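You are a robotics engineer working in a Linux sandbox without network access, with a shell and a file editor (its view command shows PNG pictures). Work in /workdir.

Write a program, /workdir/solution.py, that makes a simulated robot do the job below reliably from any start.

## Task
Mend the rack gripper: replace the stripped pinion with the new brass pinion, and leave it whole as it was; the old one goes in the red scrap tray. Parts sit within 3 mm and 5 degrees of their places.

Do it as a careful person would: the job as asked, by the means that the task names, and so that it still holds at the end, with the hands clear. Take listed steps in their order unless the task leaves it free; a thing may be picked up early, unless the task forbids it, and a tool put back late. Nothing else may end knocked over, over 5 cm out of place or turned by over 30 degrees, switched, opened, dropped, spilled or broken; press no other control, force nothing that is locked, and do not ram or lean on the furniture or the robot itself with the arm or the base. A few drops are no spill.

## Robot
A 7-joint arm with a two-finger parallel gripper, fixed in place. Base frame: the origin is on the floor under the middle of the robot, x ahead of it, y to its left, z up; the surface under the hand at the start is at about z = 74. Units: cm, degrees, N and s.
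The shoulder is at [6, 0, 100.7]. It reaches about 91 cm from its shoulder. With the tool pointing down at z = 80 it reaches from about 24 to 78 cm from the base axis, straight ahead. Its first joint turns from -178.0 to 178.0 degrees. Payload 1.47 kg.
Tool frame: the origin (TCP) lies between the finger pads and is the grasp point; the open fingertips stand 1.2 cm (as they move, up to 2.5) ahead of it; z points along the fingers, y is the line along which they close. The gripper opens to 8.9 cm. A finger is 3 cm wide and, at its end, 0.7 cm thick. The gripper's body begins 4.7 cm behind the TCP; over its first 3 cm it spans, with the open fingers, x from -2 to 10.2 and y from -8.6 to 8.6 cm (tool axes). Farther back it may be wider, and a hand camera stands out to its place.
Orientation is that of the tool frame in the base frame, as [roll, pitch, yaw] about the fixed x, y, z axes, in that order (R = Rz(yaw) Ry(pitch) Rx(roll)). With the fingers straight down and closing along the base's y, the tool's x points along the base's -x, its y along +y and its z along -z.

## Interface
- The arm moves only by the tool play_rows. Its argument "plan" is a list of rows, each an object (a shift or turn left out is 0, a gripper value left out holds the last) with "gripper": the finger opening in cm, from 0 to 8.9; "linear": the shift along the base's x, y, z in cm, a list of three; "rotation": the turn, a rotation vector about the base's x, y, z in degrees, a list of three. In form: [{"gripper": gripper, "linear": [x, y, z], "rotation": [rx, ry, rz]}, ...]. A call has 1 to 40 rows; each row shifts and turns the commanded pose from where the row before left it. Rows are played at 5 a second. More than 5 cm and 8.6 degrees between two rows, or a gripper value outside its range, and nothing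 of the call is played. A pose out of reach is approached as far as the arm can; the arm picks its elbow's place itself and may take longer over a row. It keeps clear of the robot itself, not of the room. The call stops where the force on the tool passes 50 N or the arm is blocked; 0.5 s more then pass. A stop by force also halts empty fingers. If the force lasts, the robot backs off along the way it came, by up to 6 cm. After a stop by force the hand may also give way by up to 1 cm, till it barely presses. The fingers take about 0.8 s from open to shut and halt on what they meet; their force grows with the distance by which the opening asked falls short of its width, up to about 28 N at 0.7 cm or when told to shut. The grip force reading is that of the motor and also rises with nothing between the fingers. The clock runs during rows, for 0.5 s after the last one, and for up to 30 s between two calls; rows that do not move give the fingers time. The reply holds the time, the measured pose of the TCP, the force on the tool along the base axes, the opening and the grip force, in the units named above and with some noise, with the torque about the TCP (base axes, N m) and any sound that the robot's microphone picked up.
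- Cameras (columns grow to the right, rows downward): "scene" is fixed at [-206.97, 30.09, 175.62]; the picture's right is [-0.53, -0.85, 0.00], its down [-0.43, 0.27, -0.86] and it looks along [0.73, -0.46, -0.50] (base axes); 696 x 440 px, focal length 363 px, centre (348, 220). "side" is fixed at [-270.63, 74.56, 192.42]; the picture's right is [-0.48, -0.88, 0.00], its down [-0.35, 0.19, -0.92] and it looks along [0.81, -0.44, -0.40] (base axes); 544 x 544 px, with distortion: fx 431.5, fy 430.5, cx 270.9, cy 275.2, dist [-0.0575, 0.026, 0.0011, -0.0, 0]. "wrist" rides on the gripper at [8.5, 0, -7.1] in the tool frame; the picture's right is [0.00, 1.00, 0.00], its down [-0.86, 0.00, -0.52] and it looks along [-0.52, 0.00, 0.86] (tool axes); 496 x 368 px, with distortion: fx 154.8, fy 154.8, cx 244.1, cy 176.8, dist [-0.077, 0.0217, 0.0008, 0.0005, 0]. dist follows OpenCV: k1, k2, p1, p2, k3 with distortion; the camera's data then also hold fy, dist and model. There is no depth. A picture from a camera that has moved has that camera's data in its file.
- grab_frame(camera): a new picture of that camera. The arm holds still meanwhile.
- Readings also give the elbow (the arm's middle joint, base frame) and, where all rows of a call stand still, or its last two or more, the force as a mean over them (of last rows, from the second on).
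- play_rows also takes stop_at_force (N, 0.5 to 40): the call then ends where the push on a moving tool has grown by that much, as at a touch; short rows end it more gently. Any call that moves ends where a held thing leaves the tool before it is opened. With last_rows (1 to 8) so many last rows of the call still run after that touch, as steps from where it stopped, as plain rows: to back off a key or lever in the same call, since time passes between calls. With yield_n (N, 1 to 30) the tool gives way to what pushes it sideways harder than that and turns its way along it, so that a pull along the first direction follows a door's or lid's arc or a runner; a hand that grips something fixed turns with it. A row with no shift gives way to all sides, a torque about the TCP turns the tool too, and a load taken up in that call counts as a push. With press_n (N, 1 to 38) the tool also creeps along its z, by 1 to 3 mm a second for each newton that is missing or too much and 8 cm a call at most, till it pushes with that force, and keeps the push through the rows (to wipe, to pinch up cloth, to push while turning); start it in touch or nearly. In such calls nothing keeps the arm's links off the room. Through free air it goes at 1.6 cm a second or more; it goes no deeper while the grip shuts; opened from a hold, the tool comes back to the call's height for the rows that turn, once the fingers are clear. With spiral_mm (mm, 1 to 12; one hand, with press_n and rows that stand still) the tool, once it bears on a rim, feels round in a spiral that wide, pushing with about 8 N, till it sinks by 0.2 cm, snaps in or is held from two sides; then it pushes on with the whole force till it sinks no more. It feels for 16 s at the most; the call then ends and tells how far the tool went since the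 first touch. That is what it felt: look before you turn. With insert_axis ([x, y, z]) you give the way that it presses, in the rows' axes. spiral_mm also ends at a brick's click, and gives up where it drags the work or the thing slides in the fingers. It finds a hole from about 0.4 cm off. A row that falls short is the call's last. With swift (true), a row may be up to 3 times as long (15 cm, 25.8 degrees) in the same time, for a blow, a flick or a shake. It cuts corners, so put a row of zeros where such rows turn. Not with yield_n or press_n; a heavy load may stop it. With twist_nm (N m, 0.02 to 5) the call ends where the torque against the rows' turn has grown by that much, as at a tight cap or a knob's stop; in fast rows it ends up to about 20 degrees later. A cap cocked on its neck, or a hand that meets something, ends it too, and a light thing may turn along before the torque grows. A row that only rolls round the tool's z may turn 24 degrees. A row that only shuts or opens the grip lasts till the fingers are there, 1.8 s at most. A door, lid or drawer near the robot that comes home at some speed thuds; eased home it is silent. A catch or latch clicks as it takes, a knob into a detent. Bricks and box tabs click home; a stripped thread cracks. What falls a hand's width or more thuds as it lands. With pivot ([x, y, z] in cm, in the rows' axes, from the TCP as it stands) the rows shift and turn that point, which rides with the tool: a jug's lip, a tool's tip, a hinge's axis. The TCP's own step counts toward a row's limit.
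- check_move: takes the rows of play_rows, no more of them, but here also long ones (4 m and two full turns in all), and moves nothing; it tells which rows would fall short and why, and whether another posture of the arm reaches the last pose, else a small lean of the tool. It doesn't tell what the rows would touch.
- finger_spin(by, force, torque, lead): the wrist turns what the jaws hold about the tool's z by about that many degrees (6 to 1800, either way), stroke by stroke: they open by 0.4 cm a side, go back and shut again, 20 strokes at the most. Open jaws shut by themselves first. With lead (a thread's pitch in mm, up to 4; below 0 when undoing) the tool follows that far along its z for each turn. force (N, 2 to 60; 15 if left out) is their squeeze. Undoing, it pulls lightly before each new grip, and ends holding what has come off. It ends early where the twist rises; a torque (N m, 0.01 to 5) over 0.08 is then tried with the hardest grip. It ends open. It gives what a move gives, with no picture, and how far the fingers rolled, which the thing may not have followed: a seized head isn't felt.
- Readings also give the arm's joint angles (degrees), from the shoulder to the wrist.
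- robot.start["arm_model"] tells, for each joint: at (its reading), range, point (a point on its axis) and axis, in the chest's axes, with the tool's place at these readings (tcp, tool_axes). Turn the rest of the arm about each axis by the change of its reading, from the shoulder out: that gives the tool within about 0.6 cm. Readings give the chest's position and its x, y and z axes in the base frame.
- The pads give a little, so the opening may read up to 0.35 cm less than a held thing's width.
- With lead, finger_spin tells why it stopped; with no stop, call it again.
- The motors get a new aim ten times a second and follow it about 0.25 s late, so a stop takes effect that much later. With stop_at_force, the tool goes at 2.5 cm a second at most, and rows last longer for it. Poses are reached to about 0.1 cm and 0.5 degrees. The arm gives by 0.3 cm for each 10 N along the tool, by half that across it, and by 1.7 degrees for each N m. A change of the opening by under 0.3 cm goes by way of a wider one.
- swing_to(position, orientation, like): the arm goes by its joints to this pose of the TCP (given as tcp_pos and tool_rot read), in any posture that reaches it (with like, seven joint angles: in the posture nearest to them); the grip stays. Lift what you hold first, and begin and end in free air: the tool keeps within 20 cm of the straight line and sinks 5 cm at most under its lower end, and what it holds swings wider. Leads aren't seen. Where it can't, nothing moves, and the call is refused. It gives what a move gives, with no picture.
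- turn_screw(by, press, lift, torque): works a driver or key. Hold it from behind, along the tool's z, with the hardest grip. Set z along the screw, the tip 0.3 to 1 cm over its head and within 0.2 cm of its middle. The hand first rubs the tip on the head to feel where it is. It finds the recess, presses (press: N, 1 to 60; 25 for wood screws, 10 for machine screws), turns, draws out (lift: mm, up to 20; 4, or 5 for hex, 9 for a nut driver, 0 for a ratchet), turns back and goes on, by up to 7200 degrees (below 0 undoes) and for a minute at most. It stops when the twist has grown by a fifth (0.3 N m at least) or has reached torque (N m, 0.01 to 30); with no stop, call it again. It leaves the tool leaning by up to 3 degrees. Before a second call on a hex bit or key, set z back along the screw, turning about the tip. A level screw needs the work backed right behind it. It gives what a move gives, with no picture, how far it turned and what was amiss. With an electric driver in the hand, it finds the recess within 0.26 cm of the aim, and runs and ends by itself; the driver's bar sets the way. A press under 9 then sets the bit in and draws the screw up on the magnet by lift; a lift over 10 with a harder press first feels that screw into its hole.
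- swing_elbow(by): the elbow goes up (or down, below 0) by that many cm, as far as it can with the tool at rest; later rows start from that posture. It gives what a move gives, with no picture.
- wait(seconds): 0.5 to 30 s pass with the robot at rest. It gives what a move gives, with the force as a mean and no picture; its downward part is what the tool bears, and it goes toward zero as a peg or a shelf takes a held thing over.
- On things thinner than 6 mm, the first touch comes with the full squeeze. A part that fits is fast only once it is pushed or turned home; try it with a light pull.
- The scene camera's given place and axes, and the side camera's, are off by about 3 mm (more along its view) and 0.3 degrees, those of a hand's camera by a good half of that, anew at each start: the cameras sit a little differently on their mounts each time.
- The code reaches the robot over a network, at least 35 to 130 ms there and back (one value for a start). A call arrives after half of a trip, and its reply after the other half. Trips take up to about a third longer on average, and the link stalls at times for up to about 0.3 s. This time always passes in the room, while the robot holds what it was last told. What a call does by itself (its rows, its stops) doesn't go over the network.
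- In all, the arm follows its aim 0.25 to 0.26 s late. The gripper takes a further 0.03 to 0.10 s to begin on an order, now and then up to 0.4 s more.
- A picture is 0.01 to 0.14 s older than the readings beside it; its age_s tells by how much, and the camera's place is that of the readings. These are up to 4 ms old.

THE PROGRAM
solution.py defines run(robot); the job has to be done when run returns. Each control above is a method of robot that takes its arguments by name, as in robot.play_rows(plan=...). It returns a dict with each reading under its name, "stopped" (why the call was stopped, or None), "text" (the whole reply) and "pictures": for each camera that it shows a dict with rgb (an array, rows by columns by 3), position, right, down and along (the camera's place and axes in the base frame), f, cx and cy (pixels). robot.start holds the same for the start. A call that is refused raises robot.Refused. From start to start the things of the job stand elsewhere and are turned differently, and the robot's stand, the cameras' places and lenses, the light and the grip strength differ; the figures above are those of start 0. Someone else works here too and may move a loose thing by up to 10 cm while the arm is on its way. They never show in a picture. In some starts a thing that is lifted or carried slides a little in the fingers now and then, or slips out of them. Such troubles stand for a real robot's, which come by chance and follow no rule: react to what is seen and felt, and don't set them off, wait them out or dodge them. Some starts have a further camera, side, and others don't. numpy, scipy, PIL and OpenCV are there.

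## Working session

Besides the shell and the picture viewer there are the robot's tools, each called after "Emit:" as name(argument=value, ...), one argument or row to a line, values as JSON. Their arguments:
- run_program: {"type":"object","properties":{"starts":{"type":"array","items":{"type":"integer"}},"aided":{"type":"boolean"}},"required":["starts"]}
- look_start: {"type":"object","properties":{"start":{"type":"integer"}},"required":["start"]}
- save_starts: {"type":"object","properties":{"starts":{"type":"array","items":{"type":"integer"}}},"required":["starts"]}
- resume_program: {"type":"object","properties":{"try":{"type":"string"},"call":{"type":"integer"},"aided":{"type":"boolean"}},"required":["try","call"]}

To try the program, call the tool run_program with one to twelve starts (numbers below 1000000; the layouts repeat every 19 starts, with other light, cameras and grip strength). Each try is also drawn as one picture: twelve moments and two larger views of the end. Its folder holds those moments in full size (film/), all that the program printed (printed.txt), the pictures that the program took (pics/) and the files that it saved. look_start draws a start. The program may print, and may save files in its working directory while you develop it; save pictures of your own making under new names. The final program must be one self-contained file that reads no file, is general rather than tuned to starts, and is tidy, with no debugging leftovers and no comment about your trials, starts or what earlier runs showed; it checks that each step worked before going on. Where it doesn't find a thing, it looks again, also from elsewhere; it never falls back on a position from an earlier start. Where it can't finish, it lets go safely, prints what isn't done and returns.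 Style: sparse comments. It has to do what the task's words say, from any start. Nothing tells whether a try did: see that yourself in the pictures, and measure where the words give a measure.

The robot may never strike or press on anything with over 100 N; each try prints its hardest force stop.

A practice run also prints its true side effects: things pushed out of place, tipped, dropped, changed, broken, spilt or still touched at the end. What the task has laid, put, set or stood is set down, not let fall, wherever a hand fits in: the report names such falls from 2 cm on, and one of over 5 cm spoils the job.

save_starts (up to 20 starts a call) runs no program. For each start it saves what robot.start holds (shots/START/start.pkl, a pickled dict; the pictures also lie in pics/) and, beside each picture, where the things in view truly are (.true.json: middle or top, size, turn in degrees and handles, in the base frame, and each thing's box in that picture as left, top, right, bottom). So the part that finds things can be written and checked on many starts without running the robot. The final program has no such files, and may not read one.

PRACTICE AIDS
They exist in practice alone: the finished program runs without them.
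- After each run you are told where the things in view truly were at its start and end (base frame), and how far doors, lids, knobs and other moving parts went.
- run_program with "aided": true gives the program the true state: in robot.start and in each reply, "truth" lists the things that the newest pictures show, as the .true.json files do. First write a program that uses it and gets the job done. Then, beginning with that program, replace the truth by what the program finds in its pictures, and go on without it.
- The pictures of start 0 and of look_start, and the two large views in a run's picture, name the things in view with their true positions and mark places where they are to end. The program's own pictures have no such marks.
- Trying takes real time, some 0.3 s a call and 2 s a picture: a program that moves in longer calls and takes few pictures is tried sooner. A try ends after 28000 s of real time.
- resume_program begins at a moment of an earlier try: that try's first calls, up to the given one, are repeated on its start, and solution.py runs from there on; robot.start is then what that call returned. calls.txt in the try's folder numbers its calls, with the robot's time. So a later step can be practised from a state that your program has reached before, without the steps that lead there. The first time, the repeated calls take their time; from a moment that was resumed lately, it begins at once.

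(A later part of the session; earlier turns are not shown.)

View /workdir/tmp/a.png

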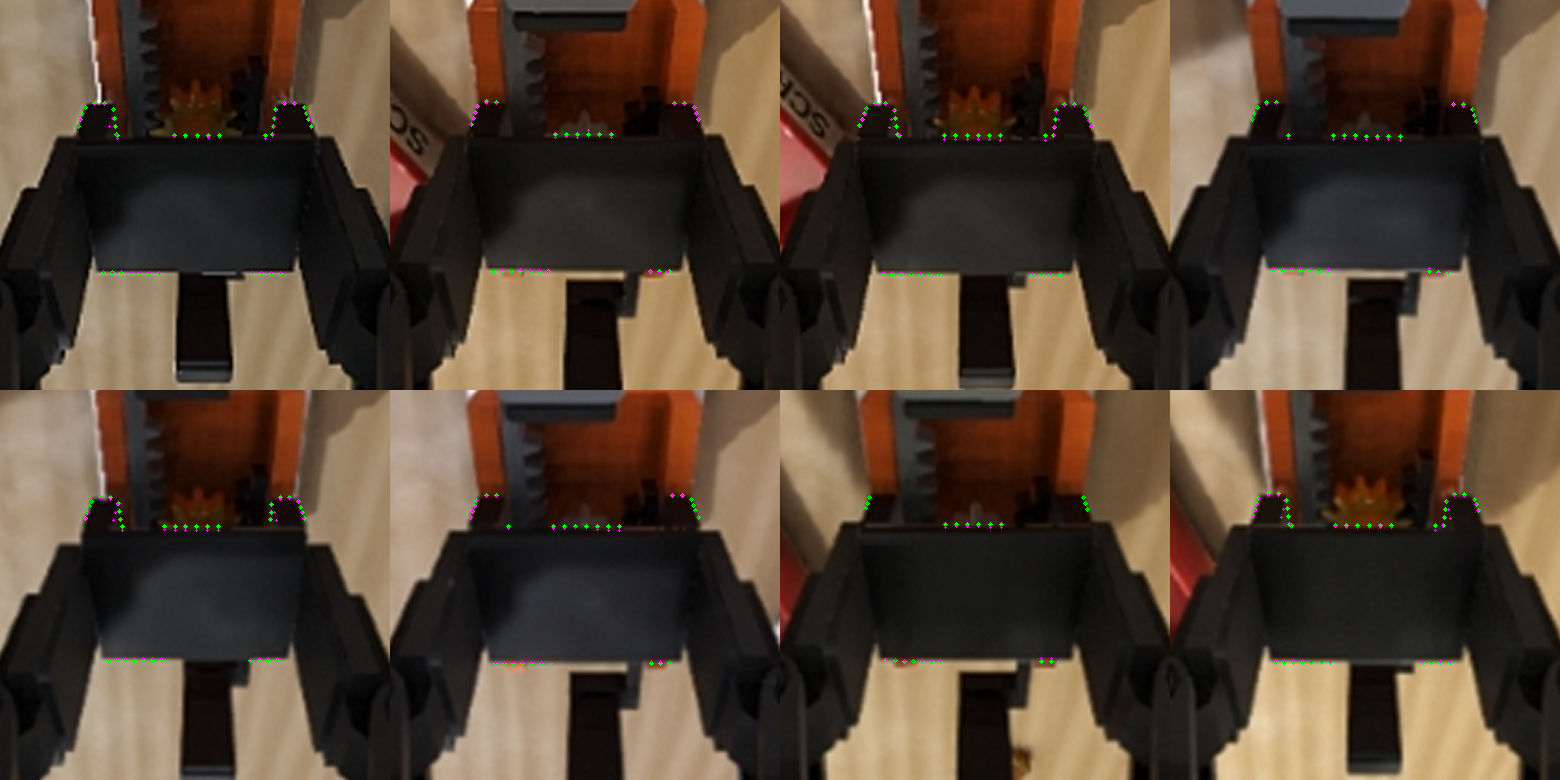

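```bash
cd /workdir && cat build.sh exp.sh lg.sh && wc -l src/*.py && cat src/a_geo.py src/b_view.py
```

```text
#!/bin/bash
cd /workdir; cat src/[a-y]_*.py > core.py
if [ "$1" = dev ]; then cat core.py src/z_dev.py > solution.py; elif [ "$1" = final ]; then cp core.py solution.py; fi
#!/bin/bash
# usage: exp.sh file  -> solution.py = core + experiment (defines _exp(robot)) + dev harness
cd /workdir; ./build.sh; (cat core.py; echo; cat $1; cat src/z_dev.py | sed 's/j = _JOB\[0\]/j = _JOB[0] if _JOB else Job(spy)/') > solution.py
#!/bin/bash
# lg.sh run [grep pattern] [from] [count]
grep -E "${2:-.}" runs/$1/log.txt | sed -E 's/pick_upright>//; s/scrap_old_pinion/scrap/; s/put_cover_back/back/; s/take_cover_off/off/; s/fit_brass/fitb/; s/>move//; s/\{.stop_at_force.: ([0-9]+)\}/f\1/; s/stopped in row ([0-9]+): (.{22}).{0,32}/STOP\1 \2/; s/, /,/g' | tail -n +${3:-1} | head -${4:-60} | cut -c1-210
  196 src/a_geo.py
  200 src/b_view.py
  222 src/c_find.py
  190 src/d_arm.py
  517 src/e_job.py
   56 src/z_dev.py
 1381 total
"""Replace the stripped pinion of the rack gripper. Lengths are in cm, angles in degrees."""
from collections import namedtuple
from itertools import product

import cv2
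import numpy as np
from scipy import ndimage
from scipy.spatial.transform import Rotation

UP = np.array([0.0, 0.0, 1.0])
SHOULDER = np.array([6.0, 0.0, 100.7])
CAMERA = np.array([8.5, 0.0, -7.1])
CAMERA_AXES = Rotation.from_euler('xz', [-31.13, 90], degrees=True).as_matrix()
TABLE_ABOUT = 74.0

# Heights over the table, and the sizes of the loose parts.
FLOOR, WALL, TRAY_FLOOR = 4.6, 5.5, 0.4
COVER_HEIGHT, COVER_WIDTH, PINION_HEIGHT, HUB_WIDTH = 1.6, 5.3, 2.0, 1.5

# How much wider than a part the fingers open, and the height of free travel over everything on the table.
SLACK, HIGH = 1.35, 32.0


def along(angle):
    return np.array([np.cos(np.radians(angle)), np.sin(np.radians(angle)), 0.0])


def at(point, z):
    return np.array([point[0], point[1], z], float)


def apart(a, b):
    return float(np.hypot(a[0] - b[0], a[1] - b[1]))


def wrap(angle, period=360):
    return (angle + period / 2) % period - period / 2


def ramp(x, low, high):
    return np.clip((x - low) / (high - low), 0, 1)


def turned(yaw, tip=0.0, spin=0.0):
    return Rotation.from_euler('ZYZ', [yaw, tip, spin], degrees=True).as_matrix()


def tool_axes(heading, tilt=0.0):
    """Fingers down and tilted toward the heading; the camera rides on the side away from it."""
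    return turned(heading, 180 - tilt)


def tip_reach(opening):
    return float(np.interp(opening, [2.8, 4, 5.3, 7, 8.9], [2.5, 2.4, 2.2, 1.85, 1.2]))


def box(colour, x0, x1, y0, y1, z0, z1):
    return colour, np.array([x0, y0, z0], float), np.array([x1, y1, z1], float)


def both(colour, x0, x1, y0, y1, z0, z1):
    """A box and its twin half a turn round."""
    return [box(colour, x0, x1, y0, y1, z0, z1), box(colour, -x1, -x0, -y1, -y0, z0, z1)]


def cover_boxes(z):
    return [box('dark', -2.2, 2.2, -2.65, 2.65, z + 1.3, z + COVER_HEIGHT)] + \
        both('dark', -2.2, 2.2, 2.0, 2.65, z, z + 1.3)


def hand_boxes(opening):
    y, tip = opening / 2, tip_reach(opening)
    return [box('hand', -2, 4, -6, 6, -8, -4.4)] + both('hand', -1.6, 1.6, y - .05, y + .9, -1, tip + .1) + \
        both('hand', -1.6, 1.6, y - .05, y + 1.4, -2, .6) + both('hand', -1.8, 1.8, y - .05, y + 1.9, -5, -1.5) + \
        both('hand', -1.8, 1.8, y, y + 4.8, -6, -2.9)


HOUSING = [box('orange', -4.55, 4.55, -2.63, 2.63, 3.9, FLOOR)] + \
    both('orange', -4.55, 4.55, 1.98, 2.63, FLOOR, WALL) + both('rack', -3, 6.9, 1.0, 1.95, FLOOR, 5.45) + \
    both('rack', 5.4, 7.0, -1.0, 1.95, FLOOR, 6.2) + both('rack', 5.4, 7.0, -1.0, 1.0, FLOOR, 9.6) + \
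    [box('motor', -3.0, 3.0, -3.0, 3.0, 0, 3.9), box('plate', -5.0, 5.0, -4.0, 4.0, 0, 0.6)]
CLOSED_HOUSING = HOUSING + cover_boxes(WALL)
PINS = [box('pin', -0.3, 0.3, -0.3, 0.3, FLOOR, 6.4)] + both('pin', 1.4, 1.8, 2.1, 2.5, WALL, 6.1) + \
    both('pin', -1.8, -1.4, 2.1, 2.5, WALL, 6.1)
COVER = cover_boxes(0)
TRAY = [box('red', -6, 6, -4.5, 4.5, 0, TRAY_FLOOR)] + both('red', -6, 6, 4.0, 4.5, 0, 2.8) + \
    both('red', 5.5, 6, -4.5, 4.5, 0, 2.8)


class Body:
    """Boxes at a place; the origin is the middle of the underside."""

    def __init__(self, boxes, origin, yaw=0.0, axes=None):
        self.boxes, self.origin, self.yaw = boxes, np.array(origin, float), float(yaw)
        self.axes = turned(yaw) if axes is None else axes
        self.low, self.high = (np.array([b[i] for b in boxes]).reshape(-1, 3) for i in (1, 2))

    def local(self, points):
        return (points - self.origin) @ self.axes

    def world(self, points):
        return points @ self.axes.T + self.origin

    def distance(self, points):
        p = self.local(points)[..., None, :]
        beyond = np.maximum(self.low - p, p - self.high)
        return (np.linalg.norm(np.maximum(beyond, 0), axis=-1) + np.minimum(beyond.max(-1), 0)).min(-1)

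    def cast(self, eye, points):
        """Where each ray from the eye enters each box, as a share of the way to its point."""
        start = self.local(eye)
        ray = (self.local(points) - start)[:, None, :] + 1e-9
        a, b = (self.low - start) / ray, (self.high - start) / ray
        enter, leave = np.minimum(a, b).max(-1), np.maximum(a, b).min(-1)
        return np.where((enter < leave) & (enter > 0), enter, np.inf)


def first_hit(bodies, eye, points):
    """Colour of the box that each ray meets first, and the share of the way at which it does."""
    depth = np.hstack([np.full((len(points), 1), 1e6)] + [body.cast(eye, points) for body in bodies])
    return np.array(['none'] + [b[0] for body in bodies for b in body.boxes])[depth.argmin(1)], depth.min(1)


def disc(radius, z0, z1):
    return np.array([radius * along(a) + z * UP for a in range(0, 360, 24) for z in (z0, z1)])


class Part:
    """A loose part, made of convex hulls about its middle, and how it lay when last seen."""
    hulls = rests = spins = ()

    def __init__(self, name, colour):
        self.name, self.colour, self.points = name, colour, np.vstack(self.hulls)
        self.centre, self.axes, self.fallen = None, np.eye(3), False

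    def stand(self, base, yaw=0.0):
        self.centre, self.axes, self.fallen = base + self.points[:, 2].max() * UP, turned(yaw), False

    @property
    def base(self):
        return self.centre - self.points[:, 2].max() * self.axes[:, 2]

    @property
    def yaw(self):
        return float(np.degrees(np.arctan2(self.axes[1, 0], self.axes[0, 0])))

    @property
    def body(self):
        return Body([('dark', self.points.min(0), self.points.max(0))], self.centre, axes=self.axes)

    def width(self, heading):
        return float(np.ptp(self.points @ self.axes.T @ along(heading + 90)))

    def skew(self, axis, heading):
        """Angle between one of the part's axes and the line along which the fingers close."""
        return np.degrees(np.arccos(min(1.0, abs(self.axes[:, axis] @ along(heading + 90)))))

    def righting(self, heading, tilt):
        """The tilt at which a hand that took it thus sets it down upright, or a quarter turn nearer to that."""
        up = self.axes[:, 2]
        lean = wrap(np.degrees(np.arctan2(up @ along(heading), up[2])) + 30) - 30
        goal = tilt + max(lean, -90)
        return goal if self.skew(2, heading) > 70 and -61 < goal < 31 else tilt


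class Cover(Part):
    hulls = [np.array(list(product(*zip(low, high)))) for _, low, high in cover_boxes(-COVER_HEIGHT / 2)]
    rests = (0, 0), (180, 0), (90, 0), (90, 90)
    spins = range(0, 180, 20)
    size, grip_width, grip_height, symmetry = 2.0, COVER_WIDTH, 2.5, 180

    def grips(self):
        """Ways to hold it: heading, how poor a hold that is, width, the point held and how deep at most."""
        for axis, flaw in ((1, 0.0), (0, 0.6), (2, 0.6)):
            square = np.degrees(np.arctan2(self.axes[1, axis], self.axes[0, axis])) + 90
            for heading in square + np.array([0, 15, -15, 180, 195, 165]):
                skew = self.skew(axis, heading)
                if skew < 45:
                    yield heading, flaw + 0.05 * skew, self.width(heading), self.centre + 0.6 * UP, 1.8


class Pinion(Part):
    hulls = [disc(1.25, -1.0, -0.2), disc(HUB_WIDTH / 2, -0.2, 1.0)]
    rests = (0, 0), (180, 0), (90, 0), (118, 0)
    spins = (0,)
    size, grip_width, grip_height, symmetry = 1.0, HUB_WIDTH, 3.55, 30

    def grips(self):
        axis = self.axes[:, 2]
        for heading in np.degrees(np.arctan2(axis[1], axis[0])) + np.arange(0, 360, 15):
            skew = self.skew(2, heading)
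            yield heading, 0.04 * min(90 - skew, 20 + skew), self.width(heading) + 0.2, self.centre - 0.6 * axis, 1.5
            if axis[2] > 0.9:
                yield heading, 0.04 * (90 - skew), HUB_WIDTH, self.centre + 0.7 * axis, 0.6


class Camera:
    """What all wrist pictures share: the errors of the given camera pose and the colour of the table."""

    def __init__(self):
        self.mount, self.drift = np.zeros(6), np.zeros(6)
        self.rows, self.errors = [np.eye(3, 6)], [np.zeros((3, 2))]
        self.wood = np.array([0.16, 0.24])
        self.balanced = False

    def compare(self, eye, given, tcp, axes):
        """The camera is rigid on the hand, so whatever of its pose does not turn with the hand is an error."""
        turn = Rotation.from_matrix(given @ (axes @ CAMERA_AXES).T).as_rotvec(degrees=True)
        self.rows.append(np.hstack([axes, np.eye(3)]))
        self.errors.append(np.stack([eye - tcp - axes @ CAMERA, turn], 1))
        self.drift = np.linalg.lstsq(np.vstack(self.rows), np.vstack(self.errors), rcond=None)[0][3:].T.ravel()

    def balance(self, red, yellow, bright):
        wood = self.wood
        for radius in (0.12, 0.08, 0.06, 0.05):
            near = (np.hypot(red - wood[0], yellow - wood[1]) < radius) & (bright > 120)
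            if near.sum() < 5000:
                return
            wood = np.array([np.median(red[near]), np.median(yellow[near])])
        self.wood, self.balanced = wood, True


class View:
    def __init__(self, camera, picture, tcp, axes, opening):
        self.camera, self.picture = camera, picture
        self.hand = Body(hand_boxes(opening), tcp, axes=axes)
        self.rgb = picture['rgb'].astype(np.float32)
        self.given = np.stack([picture[k] for k in ('right', 'down', 'along')], 1).astype(float)
        camera.compare(picture['position'], self.given, tcp, axes)
        self.maps = self.classify()

    def classify(self):
        smooth = cv2.GaussianBlur(self.rgb, (0, 0), 0.6)
        log = np.log(smooth + 5)
        red, yellow, bright = log[..., 0] - log[..., 1], log[..., 1] - log[..., 2], smooth.max(2)
        if not self.camera.balanced:
            self.camera.balance(red[:280], yellow[:280], bright[:280])
        red, yellow = red - np.float32(self.camera.wood[0]), yellow - np.float32(self.camera.wood[1])
        plain = ramp(yellow, -0.04, -0.12) * ramp(red, 0.15, 0.0)
        return {
            'orange': ramp(red, 0.2, 0.45) * ramp(yellow, 0.1, 0.3) * ramp(bright, 35, 60),
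            'red': ramp(red, 0.35, 0.7) * ramp(yellow, 0.25, 0.1),
            'dark': np.maximum(plain * ramp(bright, 135, 85), ramp(bright, 45, 25)),
            'steel': np.maximum(plain, ramp(bright, 45, 25)),
            'brass': ramp(yellow - red, 0.08, 0.26) * ramp(red, 0.6, 0.45) * ramp(red, -0.16, -0.08)
            * ramp(bright, 25, 45),
            'yellow': ramp(yellow, 0.1, 0.32) * ramp(red, -0.16, -0.08) * ramp(bright, 25, 45),
            'wood': ramp(yellow, -0.12, -0.07) * ramp(red, -0.11, -0.07) * ramp(red, 0.24, 0.16)
            * ramp(yellow - red, -0.12, -0.06) * ramp(yellow - red, 0.24, 0.16) * ramp(bright, 40, 55),
            'light': log[..., :2].mean(2),
        }

    def pose(self, mount=None):
        mount = self.camera.mount if mount is None else mount
        drift = self.camera.drift
        undo, lean = Rotation.from_rotvec([-drift[3:], mount[3:]], degrees=True).as_matrix()
        return self.picture['position'] - drift[:3] + self.given @ mount[:3], undo @ self.given @ lean

    @property
    def eye(self):
        return self.pose()[0]

    def project(self, points, mount=None):
        eye, axes = self.pose(mount)
        p = (points - eye) @ axes
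        depth = np.maximum(p[..., 2], 1e-3)
        x, y = np.clip(p[..., 0] / depth, -3, 3), np.clip(p[..., 1] / depth, -3, 3)
        pic = self.picture
        k1, k2, p1, p2, k3 = pic.get('dist', np.zeros(5))
        r = x * x + y * y
        scale = 1 + r * (k1 + r * (k2 + r * k3))
        return np.stack([pic['cx'] + pic['f'] * (x * scale + 2 * p1 * x * y + p2 * (r + 2 * x * x)),
                         pic['cy'] + pic.get('fy', pic['f']) * (y * scale + 2 * p2 * x * y + p1 * (r + 2 * y * y))], -1)

    def inside(self, pixels, margin=2):
        rows, columns = self.rgb.shape[:2]
        x, y = pixels[..., 0], pixels[..., 1]
        return (x > margin) & (x < columns - 1 - margin) & (y > margin) & (y < 0.76 * rows)

    def visible(self, points):
        flat = points.reshape(-1, 3)
        pixels = self.project(flat)
        seen = self.inside(pixels)
        low = seen & (pixels[:, 1] > self.picture['cy'] - 10)
        seen[low] = self.hand.cast(self.eye, flat[low]).min(1) > 1
        return seen.reshape(points.shape[:-1])

    def read(self, image, pixels):
        image = self.maps[image] if isinstance(image, str) else image
        q = pixels.reshape(-1, pixels.shape[-2], 2).astype(np.float32)
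        values = cv2.remap(image, q, None, cv2.INTER_LINEAR, borderMode=cv2.BORDER_REPLICATE)
        return values.reshape(pixels.shape[:-1] + image.shape[2:])

    def sample(self, name, points):
        return self.read(name, self.project(points))

    def evidence(self, colour, points, bodies):
        """From -1 to 1 on a grid of points: whether a part of this colour is there, among the known bodies."""
        hit, share = (a.reshape(points.shape[:2]) for a in first_hit(bodies, self.eye, points.reshape(-1, 3)))
        hidden = (1 - share) * np.linalg.norm(points - self.eye, axis=-1) > 1.2
        if colour == 'brass':
            alike, sure, seen = hit == 'orange', self.sample('brass', points), self.sample('yellow', points)
        else:
            alike, sure, seen = ~np.isin(hit, ('none', 'orange', 'red')), 0, self.sample(colour, points)
        support = np.where(ndimage.binary_dilation(alike, iterations=2), sure, seen)
        return (self.visible(points) * ~hidden * (support - (1 - seen))).astype('f')


def outline(body, view, colours, others=()):
    """Points, directions and outward normals (body frame) of the outline that the view should show."""
    eye, found = body.local(view.eye), []
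    for colour, low, high in body.boxes:
        if colour not in colours:
            continue
        for axis in range(3):
            j, k = (axis + 1) % 3, (axis + 2) % 3
            steps = np.arange(low[axis] + 0.2, high[axis] - 0.15, 0.25)
            for sj, sk in ((-1, -1), (-1, 1), (1, -1), (1, 1)):
                p = np.zeros((len(steps), 3))
                p[:, axis], p[:, j], p[:, k] = steps, high[j] if sj > 0 else low[j], high[k] if sk > 0 else low[k]
                if not len(p) or (sj * (eye[j] - p[0, j]) > 0) == (sk * (eye[k] - p[0, k]) > 0):
                    continue
                out = np.cross(np.eye(3)[axis], eye - p[0])
                out *= np.sign(sj * out[j] + sk * out[k]) / np.linalg.norm(out)
                found += [(colour, q, np.eye(3)[axis], out) for q in p]
    colour, point, tangent, out = (np.array(x) for x in zip(*found))
    bodies = [body, view.hand, *others]
    keep = view.inside(view.project(body.world(point)), 5)
    for shift in (0.03, 0.2):
        keep &= first_hit(bodies, view.eye, body.world(point - shift * out))[0] == colour
        beyond = first_hit(bodies, view.eye, body.world(point + shift * out))[0]
        keep &= (beyond != colour) & (beyond != 'hand') & ((colour != 'dark') | ~np.isin(beyond, ('rack', 'motor')))
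    return colour[keep], point[keep], tangent[keep], out[keep]


def trace(body, view, edges, reach):
    """Look across each outline point for the step out of its colour."""
    colour, point, tangent, out = edges
    pixel = view.project(body.world(point))
    run = view.project(body.world(point + 0.05 * tangent)) - pixel
    normal = run[:, ::-1] * [1, -1] / np.linalg.norm(run, axis=1)[:, None]
    normal *= np.sign(((view.project(body.world(point + 0.05 * out)) - pixel) * normal).sum(1))[:, None]
    steps = np.arange(-reach - 2.5, reach + 2.6, 0.25)
    lines = pixel[:, None] + steps[None, :, None] * normal[:, None]
    member = np.zeros(lines.shape[:2])
    for name in set(colour):
        member[colour == name] = view.read(name, lines[colour == name])
    slope = np.linalg.norm(ndimage.gaussian_filter1d(view.read(view.rgb, lines), 2.5, axis=1, order=1), axis=2) * 4
    drop = np.clip(member[:, :-16] - member[:, 16:], 0, 1)
    slope, steps = slope[:, 8:-8], steps[8:-8]
    peak = np.zeros(slope.shape, bool)
    peak[:, 1:-1] = (slope[:, 1:-1] >= slope[:, :-2]) & (slope[:, 1:-1] > slope[:, 2:])
    best = (peak * slope * drop / (1 + (steps / reach) ** 2)).argmax(1).clip(1, len(steps) - 2)
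    rows = np.arange(len(best))
    before, top, after = (slope[rows, best + i] for i in (-1, 0, 1))
    shift = steps[best] + 0.125 * (after - before) / np.maximum(2 * top - before - after, 1e-6)
    good = peak[rows, best] & (drop[rows, best] > 0.3) & (top > 4)
    return point[good], (pixel + shift[:, None] * normal)[good], normal[good]


def fit(body, views, colours, free=(5, 5, 0.01, 30), calibrate=False, reaches=(6, 3, 2), others=()):
    """Fit a body's outline to views. Gives the body and the share of its outline that was met.

    free is how far x, y, z and yaw may be off; calibrate also fits the camera's mount."""
    camera, first, share = views[0].camera, body, 0.0
    spread = np.r_[free, 0.3, np.array([0.2, 0.2, 0.3, 0.3, 0.3, 0.3]) * (1 if calibrate else 1e-4)]
    prior = np.r_[np.zeros(5), np.zeros(6) if calibrate else camera.mount]
    x = np.r_[np.zeros(5), camera.mount]

    def placed(x):
        return Body(first.boxes, first.origin + x[:3], first.yaw + x[3])

    def misses(x, traces):
        body = placed(x)
        return np.concatenate([((view.project(body.world(p), x[5:]) - q) * n).sum(1) + x[4]
                               for view, (p, q, n) in traces])

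    for reach in reaches:
        outlines = [(view, outline(body, view, colours, others)) for view in views]
        outlines = [(view, edges) for view, edges in outlines if len(edges[0]) > 3]
        traces = [(view, trace(body, view, edges, reach)) for view, edges in outlines]
        if sum(len(t[0]) for _, t in traces) < 10:
            return first, 0.0
        for _ in range(6):
            miss = misses(x, traces)
            slopes = np.stack([(misses(x + 1e-3 * e, traces) - miss) / 1e-3 for e in np.eye(11)], 1)
            weight = 1 / (1 + (miss / (reach / 5)) ** 2) / 0.6 ** 2
            x -= np.linalg.solve(slopes.T * weight @ slopes + np.diag(spread ** -2.0),
                                 slopes.T * weight @ miss + (x - prior) / spread ** 2)
        body = placed(x)
        if calibrate:
            camera.mount = x[5:].copy()
        share = (np.abs(misses(x, traces)) < 0.9).sum() / sum(len(edges[0]) for _, edges in outlines)
    return body, share
```

```bash
cd /workdir && cat src/c_find.py
```

```text
class Sheet:
    """The colour classes of some views, laid flat on a level grid."""

    def __init__(self, views, centre, half, step):
        self.views, self.step, self.layers = views, step, {}
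        line = np.arange(-half, half + step / 2, step)
        self.x, self.y = np.meshgrid(centre[0] + line, centre[1] + line)

    def layer(self, name, z):
        if (name, z) not in self.layers:
            points = np.stack([self.x, self.y, np.full(self.x.shape, z)], -1)
            total, weight = np.zeros(self.x.shape), np.zeros(self.x.shape)
            for view in self.views:
                ray = view.eye - points
                w = view.visible(points) * (ray[..., 2] / np.linalg.norm(ray, axis=-1)) ** 6
                total, weight = total + w * view.sample(name, points), weight + w
            seen = weight > 1e-2
            self.layers[name, z] = (seen * total / np.maximum(weight, 1e-2)).astype('f'), seen.astype('f')
        return self.layers[name, z]

    def mean(self, name, z, shape, size, yaw=0.0, least=0.6):
        """Mean of a class over a shape, for each place of it; unseen parts count as 0 below a least share."""
        line = np.arange(-int(size / self.step), int(size / self.step) + 1) * self.step
        x, y = np.meshgrid(line, line)
        c, s, _ = along(yaw)
        kernel = shape(c * x + s * y, c * y - s * x).astype('f')
        total, seen = (cv2.filter2D(a, -1, kernel / kernel.sum(), borderType=cv2.BORDER_CONSTANT)
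                       for a in self.layer(name, z))
        return np.clip(total / np.maximum(seen, least), 0, 1)

    def peaks(self, score, z, yaws=(0.0,), gap=4.0, count=4):
        scores = np.array([score(yaw) for yaw in yaws])
        best, found = scores.max(0), []
        for _ in range(count):
            i = np.unravel_index(best.argmax(), best.shape)
            found.append((float(best[i]), np.array([self.x[i], self.y[i], z]), yaws[scores[:, i[0], i[1]].argmax()]))
            best = np.where(np.hypot(self.x - self.x[i], self.y - self.y[i]) < gap, -1, best)
        return found


def ring(inner, outer):
    return lambda u, v: (np.hypot(u, v) >= inner) & (np.hypot(u, v) <= outer)


def patch(u0, u1, v0, v1):
    return lambda u, v: (u >= u0) & (u <= u1) & (v >= v0) & (v <= v1)


def border(u_half, v_half, width):
    def shape(u, v):
        beyond = np.maximum(abs(u) - u_half, abs(v) - v_half)
        return (beyond >= 0) & (beyond <= width)
    return shape


def find_housing(view, table):
    """The real gripper stands on bare wood, unlike its pictures in the leaflet."""
    sheet = Sheet([view], view.eye, 40, 0.5)
    wood = sheet.mean('wood', table, ring(9, 13), 13)

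    def score(yaw):
        ends = [sheet.mean('orange', table + 5, patch(2.5, 4.5, -2.6, 1), 6, yaw + half) for half in (0, 180)]
        cover = sheet.mean('dark', table + WALL + COVER_HEIGHT, patch(-2, 2, -2.4, 2.4), 4, yaw, 0.9)
        return np.sqrt(ends[0] * ends[1]) * cover * ramp(wood, 0.1, 0.6)

    best, merit = None, 0.06
    for value, place, yaw in sheet.peaks(score, table, range(0, 180, 10), gap=6, count=3):
        for turn in (0, -15, 15) if value > merit else ():
            body, share = fit(Body(CLOSED_HOUSING, place, yaw + turn), [view], ('orange', 'dark'), reaches=(4, 3, 2, 2))
            if share > 0.35 and value * share > merit:
                best, merit = body, value * share
    return best


def find_tray(views, centre, half, table):
    sheet = Sheet(views, centre, half, 0.5)

    def score(yaw):
        return (sheet.mean('red', table + 2, patch(-5.5, 5.5, -4, 4), 8, yaw, 0.5)
                - sheet.mean('red', table + 2, border(6.5, 5, 1.5), 11, yaw, 0.3))

    value, place, yaw = sheet.peaks(score, table, range(0, 180, 10), count=1)[0]
    if value > 0.6:
        return fit(Body(TRAY, place, yaw), views, ('red',), reaches=(6, 4, 3))[0]


def find_covers(views, centre, half, z):
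    sheet = Sheet(views, centre, half, 0.3)

    def score(yaw):
        return (sheet.mean('dark', z + 1.2, patch(-2, 2, -2.45, 2.45), 4, yaw, 0.8)
                * (1 - sheet.mean('dark', z + 1.2, border(2.6, 3.05, 0.9), 6, yaw, 0.3))
                * ramp(sheet.mean('wood', z, border(3.2, 3.6, 1.5), 8, yaw, 0.3), 0.05, 0.5))

    return [Body(COVER, place, yaw) for value, place, yaw in sheet.peaks(score, z, range(0, 180, 10)) if value > 0.45]


def find_pinions(views, centre, half, z):
    sheet = Sheet(views, centre, half, 0.25)

    def score(_):
        return ((sheet.mean('brass', z + 1, ring(0, 1.1), 2) - sheet.mean('brass', z + 1, ring(2, 3), 3, least=0.3))
                * ramp(sheet.mean('wood', z, ring(2, 3.5), 4, least=0.3), 0.0, 0.4))

    return [place for value, place, _ in sheet.peaks(score, z, gap=3) if value > 0.12]


def circles(centres, radii, count=24, z=0.0):
    spokes = np.stack([along(a) for a in np.arange(count) * 360 / count])
    return np.asarray(centres)[..., None, None, :] + np.array(radii)[:, None, None] * spokes + z * UP


def find_bore(view, guess, reach=0.6):
    """Middle of the dark bore in the bright end of a hub, at the guess's height, and its contrast."""
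    best, contrast = np.array(guess, float), 0.0
    for half, count in ((reach, 21), (0.08, 9)):
        line = np.linspace(-half, half, count)
        centres = best + np.stack(np.broadcast_arrays(line[:, None], line, 0.0), -1).reshape(-1, 3)
        bore = view.sample('light', circles(centres, (0.1, 0.22))).mean(1)
        face = view.sample('light', circles(centres, (0.45, 0.58))).mean(1)
        score = np.sqrt(np.abs(face - bore)) * np.sign(face - bore)
        score = score.mean(1)
        best, contrast = centres[score.argmax()], float(np.sign(score.max()) * score.max() ** 2)
    return best, contrast


def tooth_phase(view, base):
    """Direction of a tooth of the pinion standing at base, and how clearly twelve teeth show."""
    profile = view.sample('light', circles(base, (1.05, 1.15, 1.25), 144, 0.8)).mean(0)
    profile -= ndimage.uniform_filter1d(profile, 12, mode='wrap')
    wave = (profile * np.exp(2j * np.pi * np.arange(144) / 12)).mean()
    return np.degrees(np.angle(wave)) / 12, float(abs(wave) * np.sqrt(2) / (profile.std() + 1e-6))


def find_blobs(part, view, bench, bodies):
    """Places on the table, or on the housing (the first body), where the view shows a blob like the part."""
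    found = []
    for rise, near in ((1.0, bench.on_table), (WALL + 1.0, bodies[0].distance(bench.cells + WALL * UP) < 2)):
        points = bench.cells + rise * UP
        evidence = np.maximum(view.evidence(part.colour, points, bodies), 0)
        middle, round_it = (ndimage.gaussian_filter(evidence, k * part.size / bench.step) for k in (0.6, 2.0))
        score = near * (middle - 1.5 * round_it)
        peak = (score == ndimage.maximum_filter(score, 9)) & (score > 0.06)
        found += list(zip(score[peak], points[peak]))
    return [place for _, place in sorted(found, key=lambda f: -f[0])]


class Silhouettes:
    """The evidence for a part round a place, for each view on a pane square to its line of sight."""
    STEP, HALF = 0.1, 55

    def __init__(self, part, views, place, bodies):
        self.part, self.place, self.panes = part, place, []
        line = np.arange(-self.HALF, self.HALF + 1) * self.STEP
        grid = np.stack(np.broadcast_arrays(line, line[:, None], 0.0), -1)
        for view in views:
            ray = place - view.eye
            frame = turned(*np.degrees([np.arctan2(ray[1], ray[0]), np.arctan2(np.hypot(*ray[:2]), ray[2])]))
            self.panes.append((view.eye, frame, view.evidence(part.colour, place + grid @ frame.T, bodies)))

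    def pixels(self, points, eye, frame):
        p = (points - eye) @ frame
        return p[:, :2] / p[:, 2:] * ((self.place - eye) @ frame[:, 2] / self.STEP) + self.HALF

    def middle(self, table):
        line = np.arange(-4, 4.1, 0.3)
        points = at(self.place, table) + np.array(list(product(line, line, np.arange(0.8, 9, 0.3))))
        votes = sum(ndimage.map_coordinates(ndimage.gaussian_filter(evidence, 0.6 * self.part.size / self.STEP),
                                            self.pixels(points, eye, frame).T[::-1], order=1, cval=-1)
                    for eye, frame, evidence in self.panes)
        return points[votes.argmax()]

    def masks(self, centre, axes):
        for eye, frame, evidence in self.panes:
            mask = np.zeros(evidence.shape, np.uint8)
            for hull in self.part.hulls:
                corners = np.int32(8 * self.pixels(centre + hull @ axes.T, eye, frame))
                cv2.fillConvexPoly(mask, cv2.convexHull(corners), 1, shift=3)
            yield mask, evidence

    def score(self, centre, axes):
        return float(sum(np.vdot(mask, evidence) for mask, evidence in self.masks(centre, axes)))

    def quality(self, centre, axes):
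        """Share of the silhouettes that is filled, less the share of their surroundings that is."""
        masks = list(self.masks(centre, axes))
        spill = [evidence[cv2.dilate(mask, np.ones((19, 19))) > cv2.dilate(mask, np.ones((7, 7)))]
                 for mask, evidence in masks]
        area = sum(int(mask.sum()) for mask, _ in masks)
        return self.score(centre, axes) / area - 2 * np.maximum(np.concatenate(spill), 0).mean() if area else 0.0

    def climb(self, poses, spread, keep):
        """Shake the best poses into a closer fit; spread holds the shifts and turns along the three axes."""
        chance, scored = np.random.default_rng(0), [(self.score(*pose), *pose) for pose in poses]
        for count, size, rounds in ((keep, 1.0, 30), (keep // 3, 0.5, 60), (1, 0.2, 120)):
            scored = sorted(scored, key=lambda s: -s[0])[:count]
            for i in range(len(scored)):
                for step in chance.normal(size=(rounds, 6)) * (chance.random((rounds, 6)) < 0.6) * spread * size:
                    pose = scored[i][1] + step[:3], Rotation.from_rotvec(step[3:], True).as_matrix() @ scored[i][2]
                    value = self.score(*pose)
                    if value > scored[i][0]:
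                        scored[i] = (value, *pose)
        return scored[0]


def find_pose(part, views, guess, table, bodies):
    """Middle and axes of a part near the guess, and how well they fit. Only beside a body can it lie askew."""
    middle = Silhouettes(part, views, guess, bodies).middle(table)
    shapes, found = Silhouettes(part, views, middle, bodies), []
    for tip, spin in part.rests:
        attitudes = [turned(yaw, tip, spin) for yaw in range(0, 360, 15)]
        place = at(middle, table - (part.points @ attitudes[0][2]).min())
        found.append(shapes.climb([(place, axes) for axes in attitudes], [0.3, 0.3, 0, 0, 0, 10], 6))
    if min(body.distance(middle) for body in bodies) < 2 * part.size + 0.5:
        attitudes = [turned(yaw, tip, spin) for tip in range(0, 181, 20) for spin in part.spins
                     for yaw in np.linspace(0, 360, 1 + int(17 * along(tip)[1]), endpoint=False)]
        value, centre, axes = shapes.climb([(middle, axes) for axes in attitudes], [0.3] * 3 + [10] * 3, 24)
        found.append((value - 0.05 * abs(value), centre, axes))
    _, centre, axes = max(found, key=lambda f: f[0])
    return centre, axes, shapes.quality(centre, axes)
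```

```bash
cd /workdir && cat src/d_arm.py src/z_dev.py
```

```text
class Trouble(Exception):
    """A step went wrong and may be tried again."""


def azimuth(point):
    return np.degrees(np.arctan2(point[1] - SHOULDER[1], point[0] - SHOULDER[0]))


def lag(point, heading):
    """The wrist's roll for this heading; its range is about 0 to 360."""
    return (azimuth(point) - heading) % 360


def strain(place, heading, tilt):
    """How near a pose comes to the ends of the wrist's roll and of the arm's reach."""
    wrist = place - 26.9 * tool_axes(heading, tilt)[:, 2] - 7.6 * along(azimuth(place))
    return np.interp(abs(lag(place, heading) - 180), [130, 155, 165], [0, 1, 30]) + \
        np.interp(np.linalg.norm(wrist - SHOULDER), [16, 22, 61.5, 63.5, 65], [30, 0, 0, 1.5, 30])


class Arm:
    def __init__(self, robot):
        self.robot, self.reading, self.camera = robot, robot.start, Camera()
        self.held = self.grasp = None
        self.snapped = False
        self.sync()

    @property
    def position(self):
        return np.array(self.reading['tcp_pos'], float)

    @property
    def axes(self):
        return Rotation.from_euler('xyz', self.reading['tool_rot'], degrees=True).as_matrix()

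    @property
    def opening(self):
        return float(self.reading['gripper_width'])

    @property
    def force(self):
        return np.array(self.reading['contact_force'], float)

    def sync(self):
        self.aim, self.aim_axes = self.position, self.axes
        across, ahead = self.aim_axes[:, 1], self.aim_axes[:, 2]
        heading = np.degrees(np.arctan2(-across[0], across[1]))
        roll = 180 + self.reading['joint angles'][6]
        self.heading = azimuth(self.aim) - roll - wrap(lag(self.aim, heading) - roll)
        self.tilt = np.degrees(np.arctan2(ahead @ along(heading), -ahead[2]))

    def note(self, reply):
        self.reading, part = reply, self.held
        sounds = str(reply.get('heard', ''))
        if 'snap' in sounds or 'pop' in sounds:
            self.snapped = sounds.rfind('snap') > sounds.rfind('pop')
        if part and (self.opening < 0.25 or 'left the tool' in str(reply['stopped'])):
            self.held, part.centre, part.fallen = None, None, True
            self.sync()
            raise Trouble(f'the {part.name} slipped out of the fingers')
        if part:
            part.centre, part.axes = self.position + self.axes @ self.grasp[0], self.axes @ self.grasp[1]

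    def play(self, rows, **options):
        self.note(self.robot.play_rows(plan=rows, **options))
        if self.reading['stopped'] or 'out of reach' in self.reading['text'] or 'press_n' in options:
            self.sync()
        return bool(self.reading['stopped'])

    def move(self, target, heading=None, tilt=None, step=4.0, opening=None, **options):
        """Go in a straight line; tells whether something stopped the move."""
        heading = self.heading if heading is None else azimuth(target) - lag(target, heading)
        tilt = self.tilt if tilt is None else tilt
        shift, turn, lean = target - self.aim, heading - self.heading, tilt - self.tilt
        rest = Rotation.from_matrix(tool_axes(self.heading, self.tilt).T @ self.aim_axes).as_rotvec(degrees=True)
        count = int(max(np.linalg.norm(shift) / step, (np.hypot(turn, lean) + np.linalg.norm(rest)) / 8)) + 1
        rows, axes = [], self.aim_axes
        for share in np.arange(1, count + 1) / count:
            goal = tool_axes(self.heading + share * turn, self.tilt + share * lean) \
                @ Rotation.from_rotvec((1 - share) * rest, degrees=True).as_matrix()
            rows.append({'linear': (shift / count).tolist(),
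                         'rotation': Rotation.from_matrix(goal @ axes.T).as_rotvec(degrees=True).tolist()})
            axes = goal
        if opening is not None:
            rows[0]['gripper'] = float(opening)
        self.aim, self.aim_axes, self.heading, self.tilt = np.array(target, float), axes, heading, tilt
        return any(self.play(rows[first:first + 40], **options) for first in range(0, count, 40))

    def shift(self, by, step=1.0, **options):
        count = min(40, int(np.linalg.norm(by) / step) + 1)
        self.aim = self.aim + by
        return self.play([{'linear': (by / count).tolist()}] * count, **options)

    def go(self, target, heading=None, tilt=None, **options):
        """A move through free air."""
        if self.move(target, heading, tilt, **options):
            raise Trouble('the hand met something on its way')
        if np.linalg.norm(self.position - target) > 1.5:
            raise Trouble('a pose is out of reach')

    def lower(self, target):
        """Come down toward a place, ready to stop at a touch."""
        back = self.aim - target
        if self.move(target, step=0.5, stop_at_force=5):
            self.shift(2 * back / max(np.linalg.norm(back), 0.1))
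            raise Trouble('the hand met something on its way down')

    def settle(self, target, point=None, within=0.05):
        """Bring the TCP, or another point that rides with the tool, onto the target."""
        offset = np.zeros(3) if point is None else (point - self.position) @ self.axes
        for _ in range(5):
            error = target - self.position - self.axes @ offset
            if np.hypot(*error[:2]) < within and abs(error[2]) < 2 * within or np.linalg.norm(self.force) > 4:
                break
            self.shift(error * (0.6 if np.linalg.norm(error) < 0.3 else 0.9))

    def swing(self, target, heading, tilt=0.0):
        """Go by the joints, into the posture with the elbow upright."""
        like = [azimuth(target), 10, 0, 100, 0, 75, lag(target, heading) - 180]
        angles = Rotation.from_matrix(tool_axes(heading, tilt)).as_euler('xyz', degrees=True)
        try:
            self.note(self.robot.swing_to(position=target.tolist(), orientation=angles.tolist(), like=like))
        except self.robot.Refused:
            self.move(target, heading, tilt)
        self.sync()

    def hold(self, part):
        self.held, self.grasp = part, ((part.centre - self.position) @ self.axes, self.axes.T @ part.axes)

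    def grip(self, part, least, most):
        before = self.opening
        self.play([{'gripper': 0.0}])
        if not least < self.opening < most:
            self.release(before)
            raise Trouble(f'the {part.name} was not caught')
        self.hold(part)

    def release(self, opening=None):
        """Open the fingers and draw them back."""
        self.held = None
        self.play([{'gripper': min(8.9, opening or self.opening + SLACK)}])
        self.shift(-4 * self.aim_axes[:, 2])

    def look(self):
        picture = self.robot.grab_frame(camera='wrist')['pictures']['wrist']
        return View(self.camera, picture, self.position, self.axes, self.opening)


def hand_points(opening):
    """Points on the skin of the hand and wrist (tool frame), the fingertips as far out as they get in closing."""
    y, tip = opening / 2, tip_reach(opening - SLACK)
    finger = ((y - SLACK / 2, tip), (y, tip), (y + 0.7, tip), (y + 0.9, 1.3), (y + 1.1, 0.4), (y + 1.4, -0.9),
              (y + 1.7, -2.1), (y + 3, -3.0), (y + 3.8, -3.5), (y + 4.6, -4.1), (y + 4.8, -6))
    points = [(x, side * b, z) for x in np.linspace(-1.5, 1.5, 5) for side in (-1, 1) for b, z in finger]
    points += [(x, b, -4.5) for x in (-2, 0, 2) for b in np.linspace(-5.5, 5.5, 9)]
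    points += [(x, b, -4.7) for x in np.linspace(2, 10.2, 8) for b in np.linspace(-3, 3, 5)]
    points += [(x, b, -10) for x in (-4.5, 3, 11) for b in (-5, 0, 5)]
    points += [(*(radius * along(a))[:2], z) for radius, z in ((4.5, -14), (5, -18), (6, -23), (7, -29))
               for a in range(0, 360, 45)]
    return np.array(points)


class Bench:
    """The bare table, and the unknown things on it, which are taken to rise steeply from their edges."""

    def __init__(self, views, centre, table, known):
        self.table, self.step = table, 0.5
        sheet = Sheet(views, centre, 45, self.step)
        self.corner = np.array([sheet.x[0, 0], sheet.y[0, 0]])
        self.cells = np.stack([sheet.x, sheet.y, np.full(sheet.x.shape, table)], -1)
        once = np.max([view.visible(self.cells) * view.sample('wood', self.cells) for view in views], 0) > 0.5
        patches = ndimage.label(ndimage.binary_opening(once, iterations=2))[0]
        wood = patches == np.bincount(patches[patches > 0], minlength=1).argmax()
        self.room = ndimage.distance_transform_edt(wood & (sheet.layer('wood', table)[0] > 0.6)) * self.step
        before = np.max([self.lookup(wood, at(SHOULDER, 0) + s * (self.cells - at(SHOULDER, 0)), 0)
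                         for s in np.linspace(0.2, 1, 50)], 0)
        taken = np.min([body.distance(self.cells + 2 * UP) for body in known], 0) < 2.5
        unknown = ndimage.binary_opening(before & ~wood & ~taken, iterations=3)
        self.margin = (ndimage.distance_transform_edt(~unknown) - ndimage.distance_transform_edt(unknown)) * self.step
        self.on_table = taken | before & ~unknown

    def lookup(self, grid, points, outside):
        index = (points[..., 1::-1] - self.corner[::-1]) / self.step
        return ndimage.map_coordinates(grid, np.moveaxis(index, -1, 0), order=0, cval=outside)

    def distance(self, points):
        margin, height = self.lookup(self.margin, points, 9), points[..., 2] - self.table
        return np.maximum.reduce([margin, (height - 2.5 + 2 * margin) / 2.24, height - 28])




# ---- development harness
import pickle as _pk, time as _time, sys as _sys, traceback as _tb
class _Spy:
    def __init__(s, robot):
        s.r, s.start, s.Refused, s.k, s.last, s.T, s.n = robot, robot.start, robot.Refused, 0, robot.start, {}, 0
        s.log = open('log.txt', 'w')
        if 'wrist' in robot.start['pictures']: s.dump(robot.start, 'start')
    def who(s):
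        return '>'.join(f.name for f in _tb.extract_stack() if f.filename == __file__ and f.name not in ('who', 'call', 'run', '_run', 'work', 'attempt', 'play', '<genexpr>', 'guesses', 'overviews', 'view_by', '<module>', '<lambda>', 'dump'))
    def dump(s, o, name):
        for t in o.get('truth') or []:
            if 'centre' in t: s.T[t['name']] = t
        pic = dict(o['pictures']['wrist']); R = Rotation.from_euler('xyz', s.last['tool_rot'], degrees=True).as_matrix()
        pic.update(tcp=np.array(s.last['tcp_pos']), rot=R, truth=o.get('truth'), w=s.last['gripper_width'], mount=_JOB[0].arm.camera.mount.copy() if _JOB else np.zeros(6))
        _pk.dump(pic, open(f'{s.k:02d}_{name}.pkl', 'wb')); s.k += 1
        near = [(t['name'], np.round(R.T @ (t['centre'] - pic['tcp']), 2).tolist(), t.get('yaw'), t.get('tilt')) for t in o.get('truth') or [] if 'centre' in t and ('pinion' in t['name'] or 'cover' in t['name']) and np.linalg.norm(t['centre'] - pic['tcp']) < 6]
        print('   PIC', s.k - 1, name, near, file=s.log, flush=True)
    def __getattr__(s, name):
        def call(**kw):
            o = getattr(s.r, name)(**kw); s.n += 1
            if name == 'grab_frame':
                s.dump(o, s.who().replace('>look', '').replace('>', '-')[:60])
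            elif 'tcp_pos' in o:
                s.last = o
                print(s.n, s.who(), len(kw.get('plan', [])), {k: v for k, v in kw.items() if k not in ('plan', 'position', 'orientation', 'like')} or '', 't', o['time_s'], 'at', o['tcp_pos'], o['tool_rot'], 'F', o['contact_force'], 'w', o['gripper_width'], 'J', [round(j) for j in o['joint angles']], (o['stopped'] or '')[:70], o.get('heard', ''), 'REACH' if 'out of reach' in o['text'] else '', file=s.log, flush=True)
            return o
        return call
_JOB = []
_init = Job.__init__
def _new(self, robot):
    _init(self, robot); _JOB.append(self)
Job.__init__ = _new
_run = run
_work = Job.work
def _w(self):
    try: _work(self)
    except Trouble: raise
    except Exception: _tb.print_exc(limit=-3); raise
Job.work = _w
_find_pose = find_pose
def find_pose(part, views, guess, table, bodies):
    t0 = _time.process_time(); c, R, q = _find_pose(part, views, guess, table, bodies); spy = _JOB[0].arm.robot
    t = spy.T.get({'cover': 'gear cover'}.get(part.name, part.name))
    print('  pose', part.name[:5], 'pic', spy.k - 1, np.round(c, 1), 'tilt %.0f q %.2f' % (np.degrees(np.arccos(np.clip(R[2, 2], -1, 1))), q), '| true', t and (t['centre'], t['tilt']))
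    _pk.dump(dict(name=part.name, pics=list(range(spy.k - len(views), spy.k)), guess=guess, table=table, bodies=[(b.boxes, b.origin, b.axes) for b in bodies], c=c, R=R, q=q, true=t, mount=views[0].camera.mount, drift=views[0].camera.drift, wood=views[0].camera.wood), open(f'pose_{spy.k - 1}.pk', 'wb'))
    return c, R, q
def run(robot):
    spy = _Spy(robot); t0 = _time.process_time()
    try:
        _run(spy)
    finally:
        j = _JOB[0]
        print('calls', spy.n, 'pics', spy.k, 'cpu %.0f' % (_time.process_time() - t0), 't', spy.last['time_s'], 'housing', j.housing and np.round(j.housing.origin, 2), j.housing and round(j.housing.yaw, 1), 'seat', j.seat and np.round(j.seat.origin, 2))
        _pk.dump(dict(bench=j.bench and vars(j.bench), housing=j.housing and (j.housing.origin, j.housing.yaw), tray=j.tray and (j.tray.origin, j.tray.yaw)), open('state.pk', 'wb'))
```

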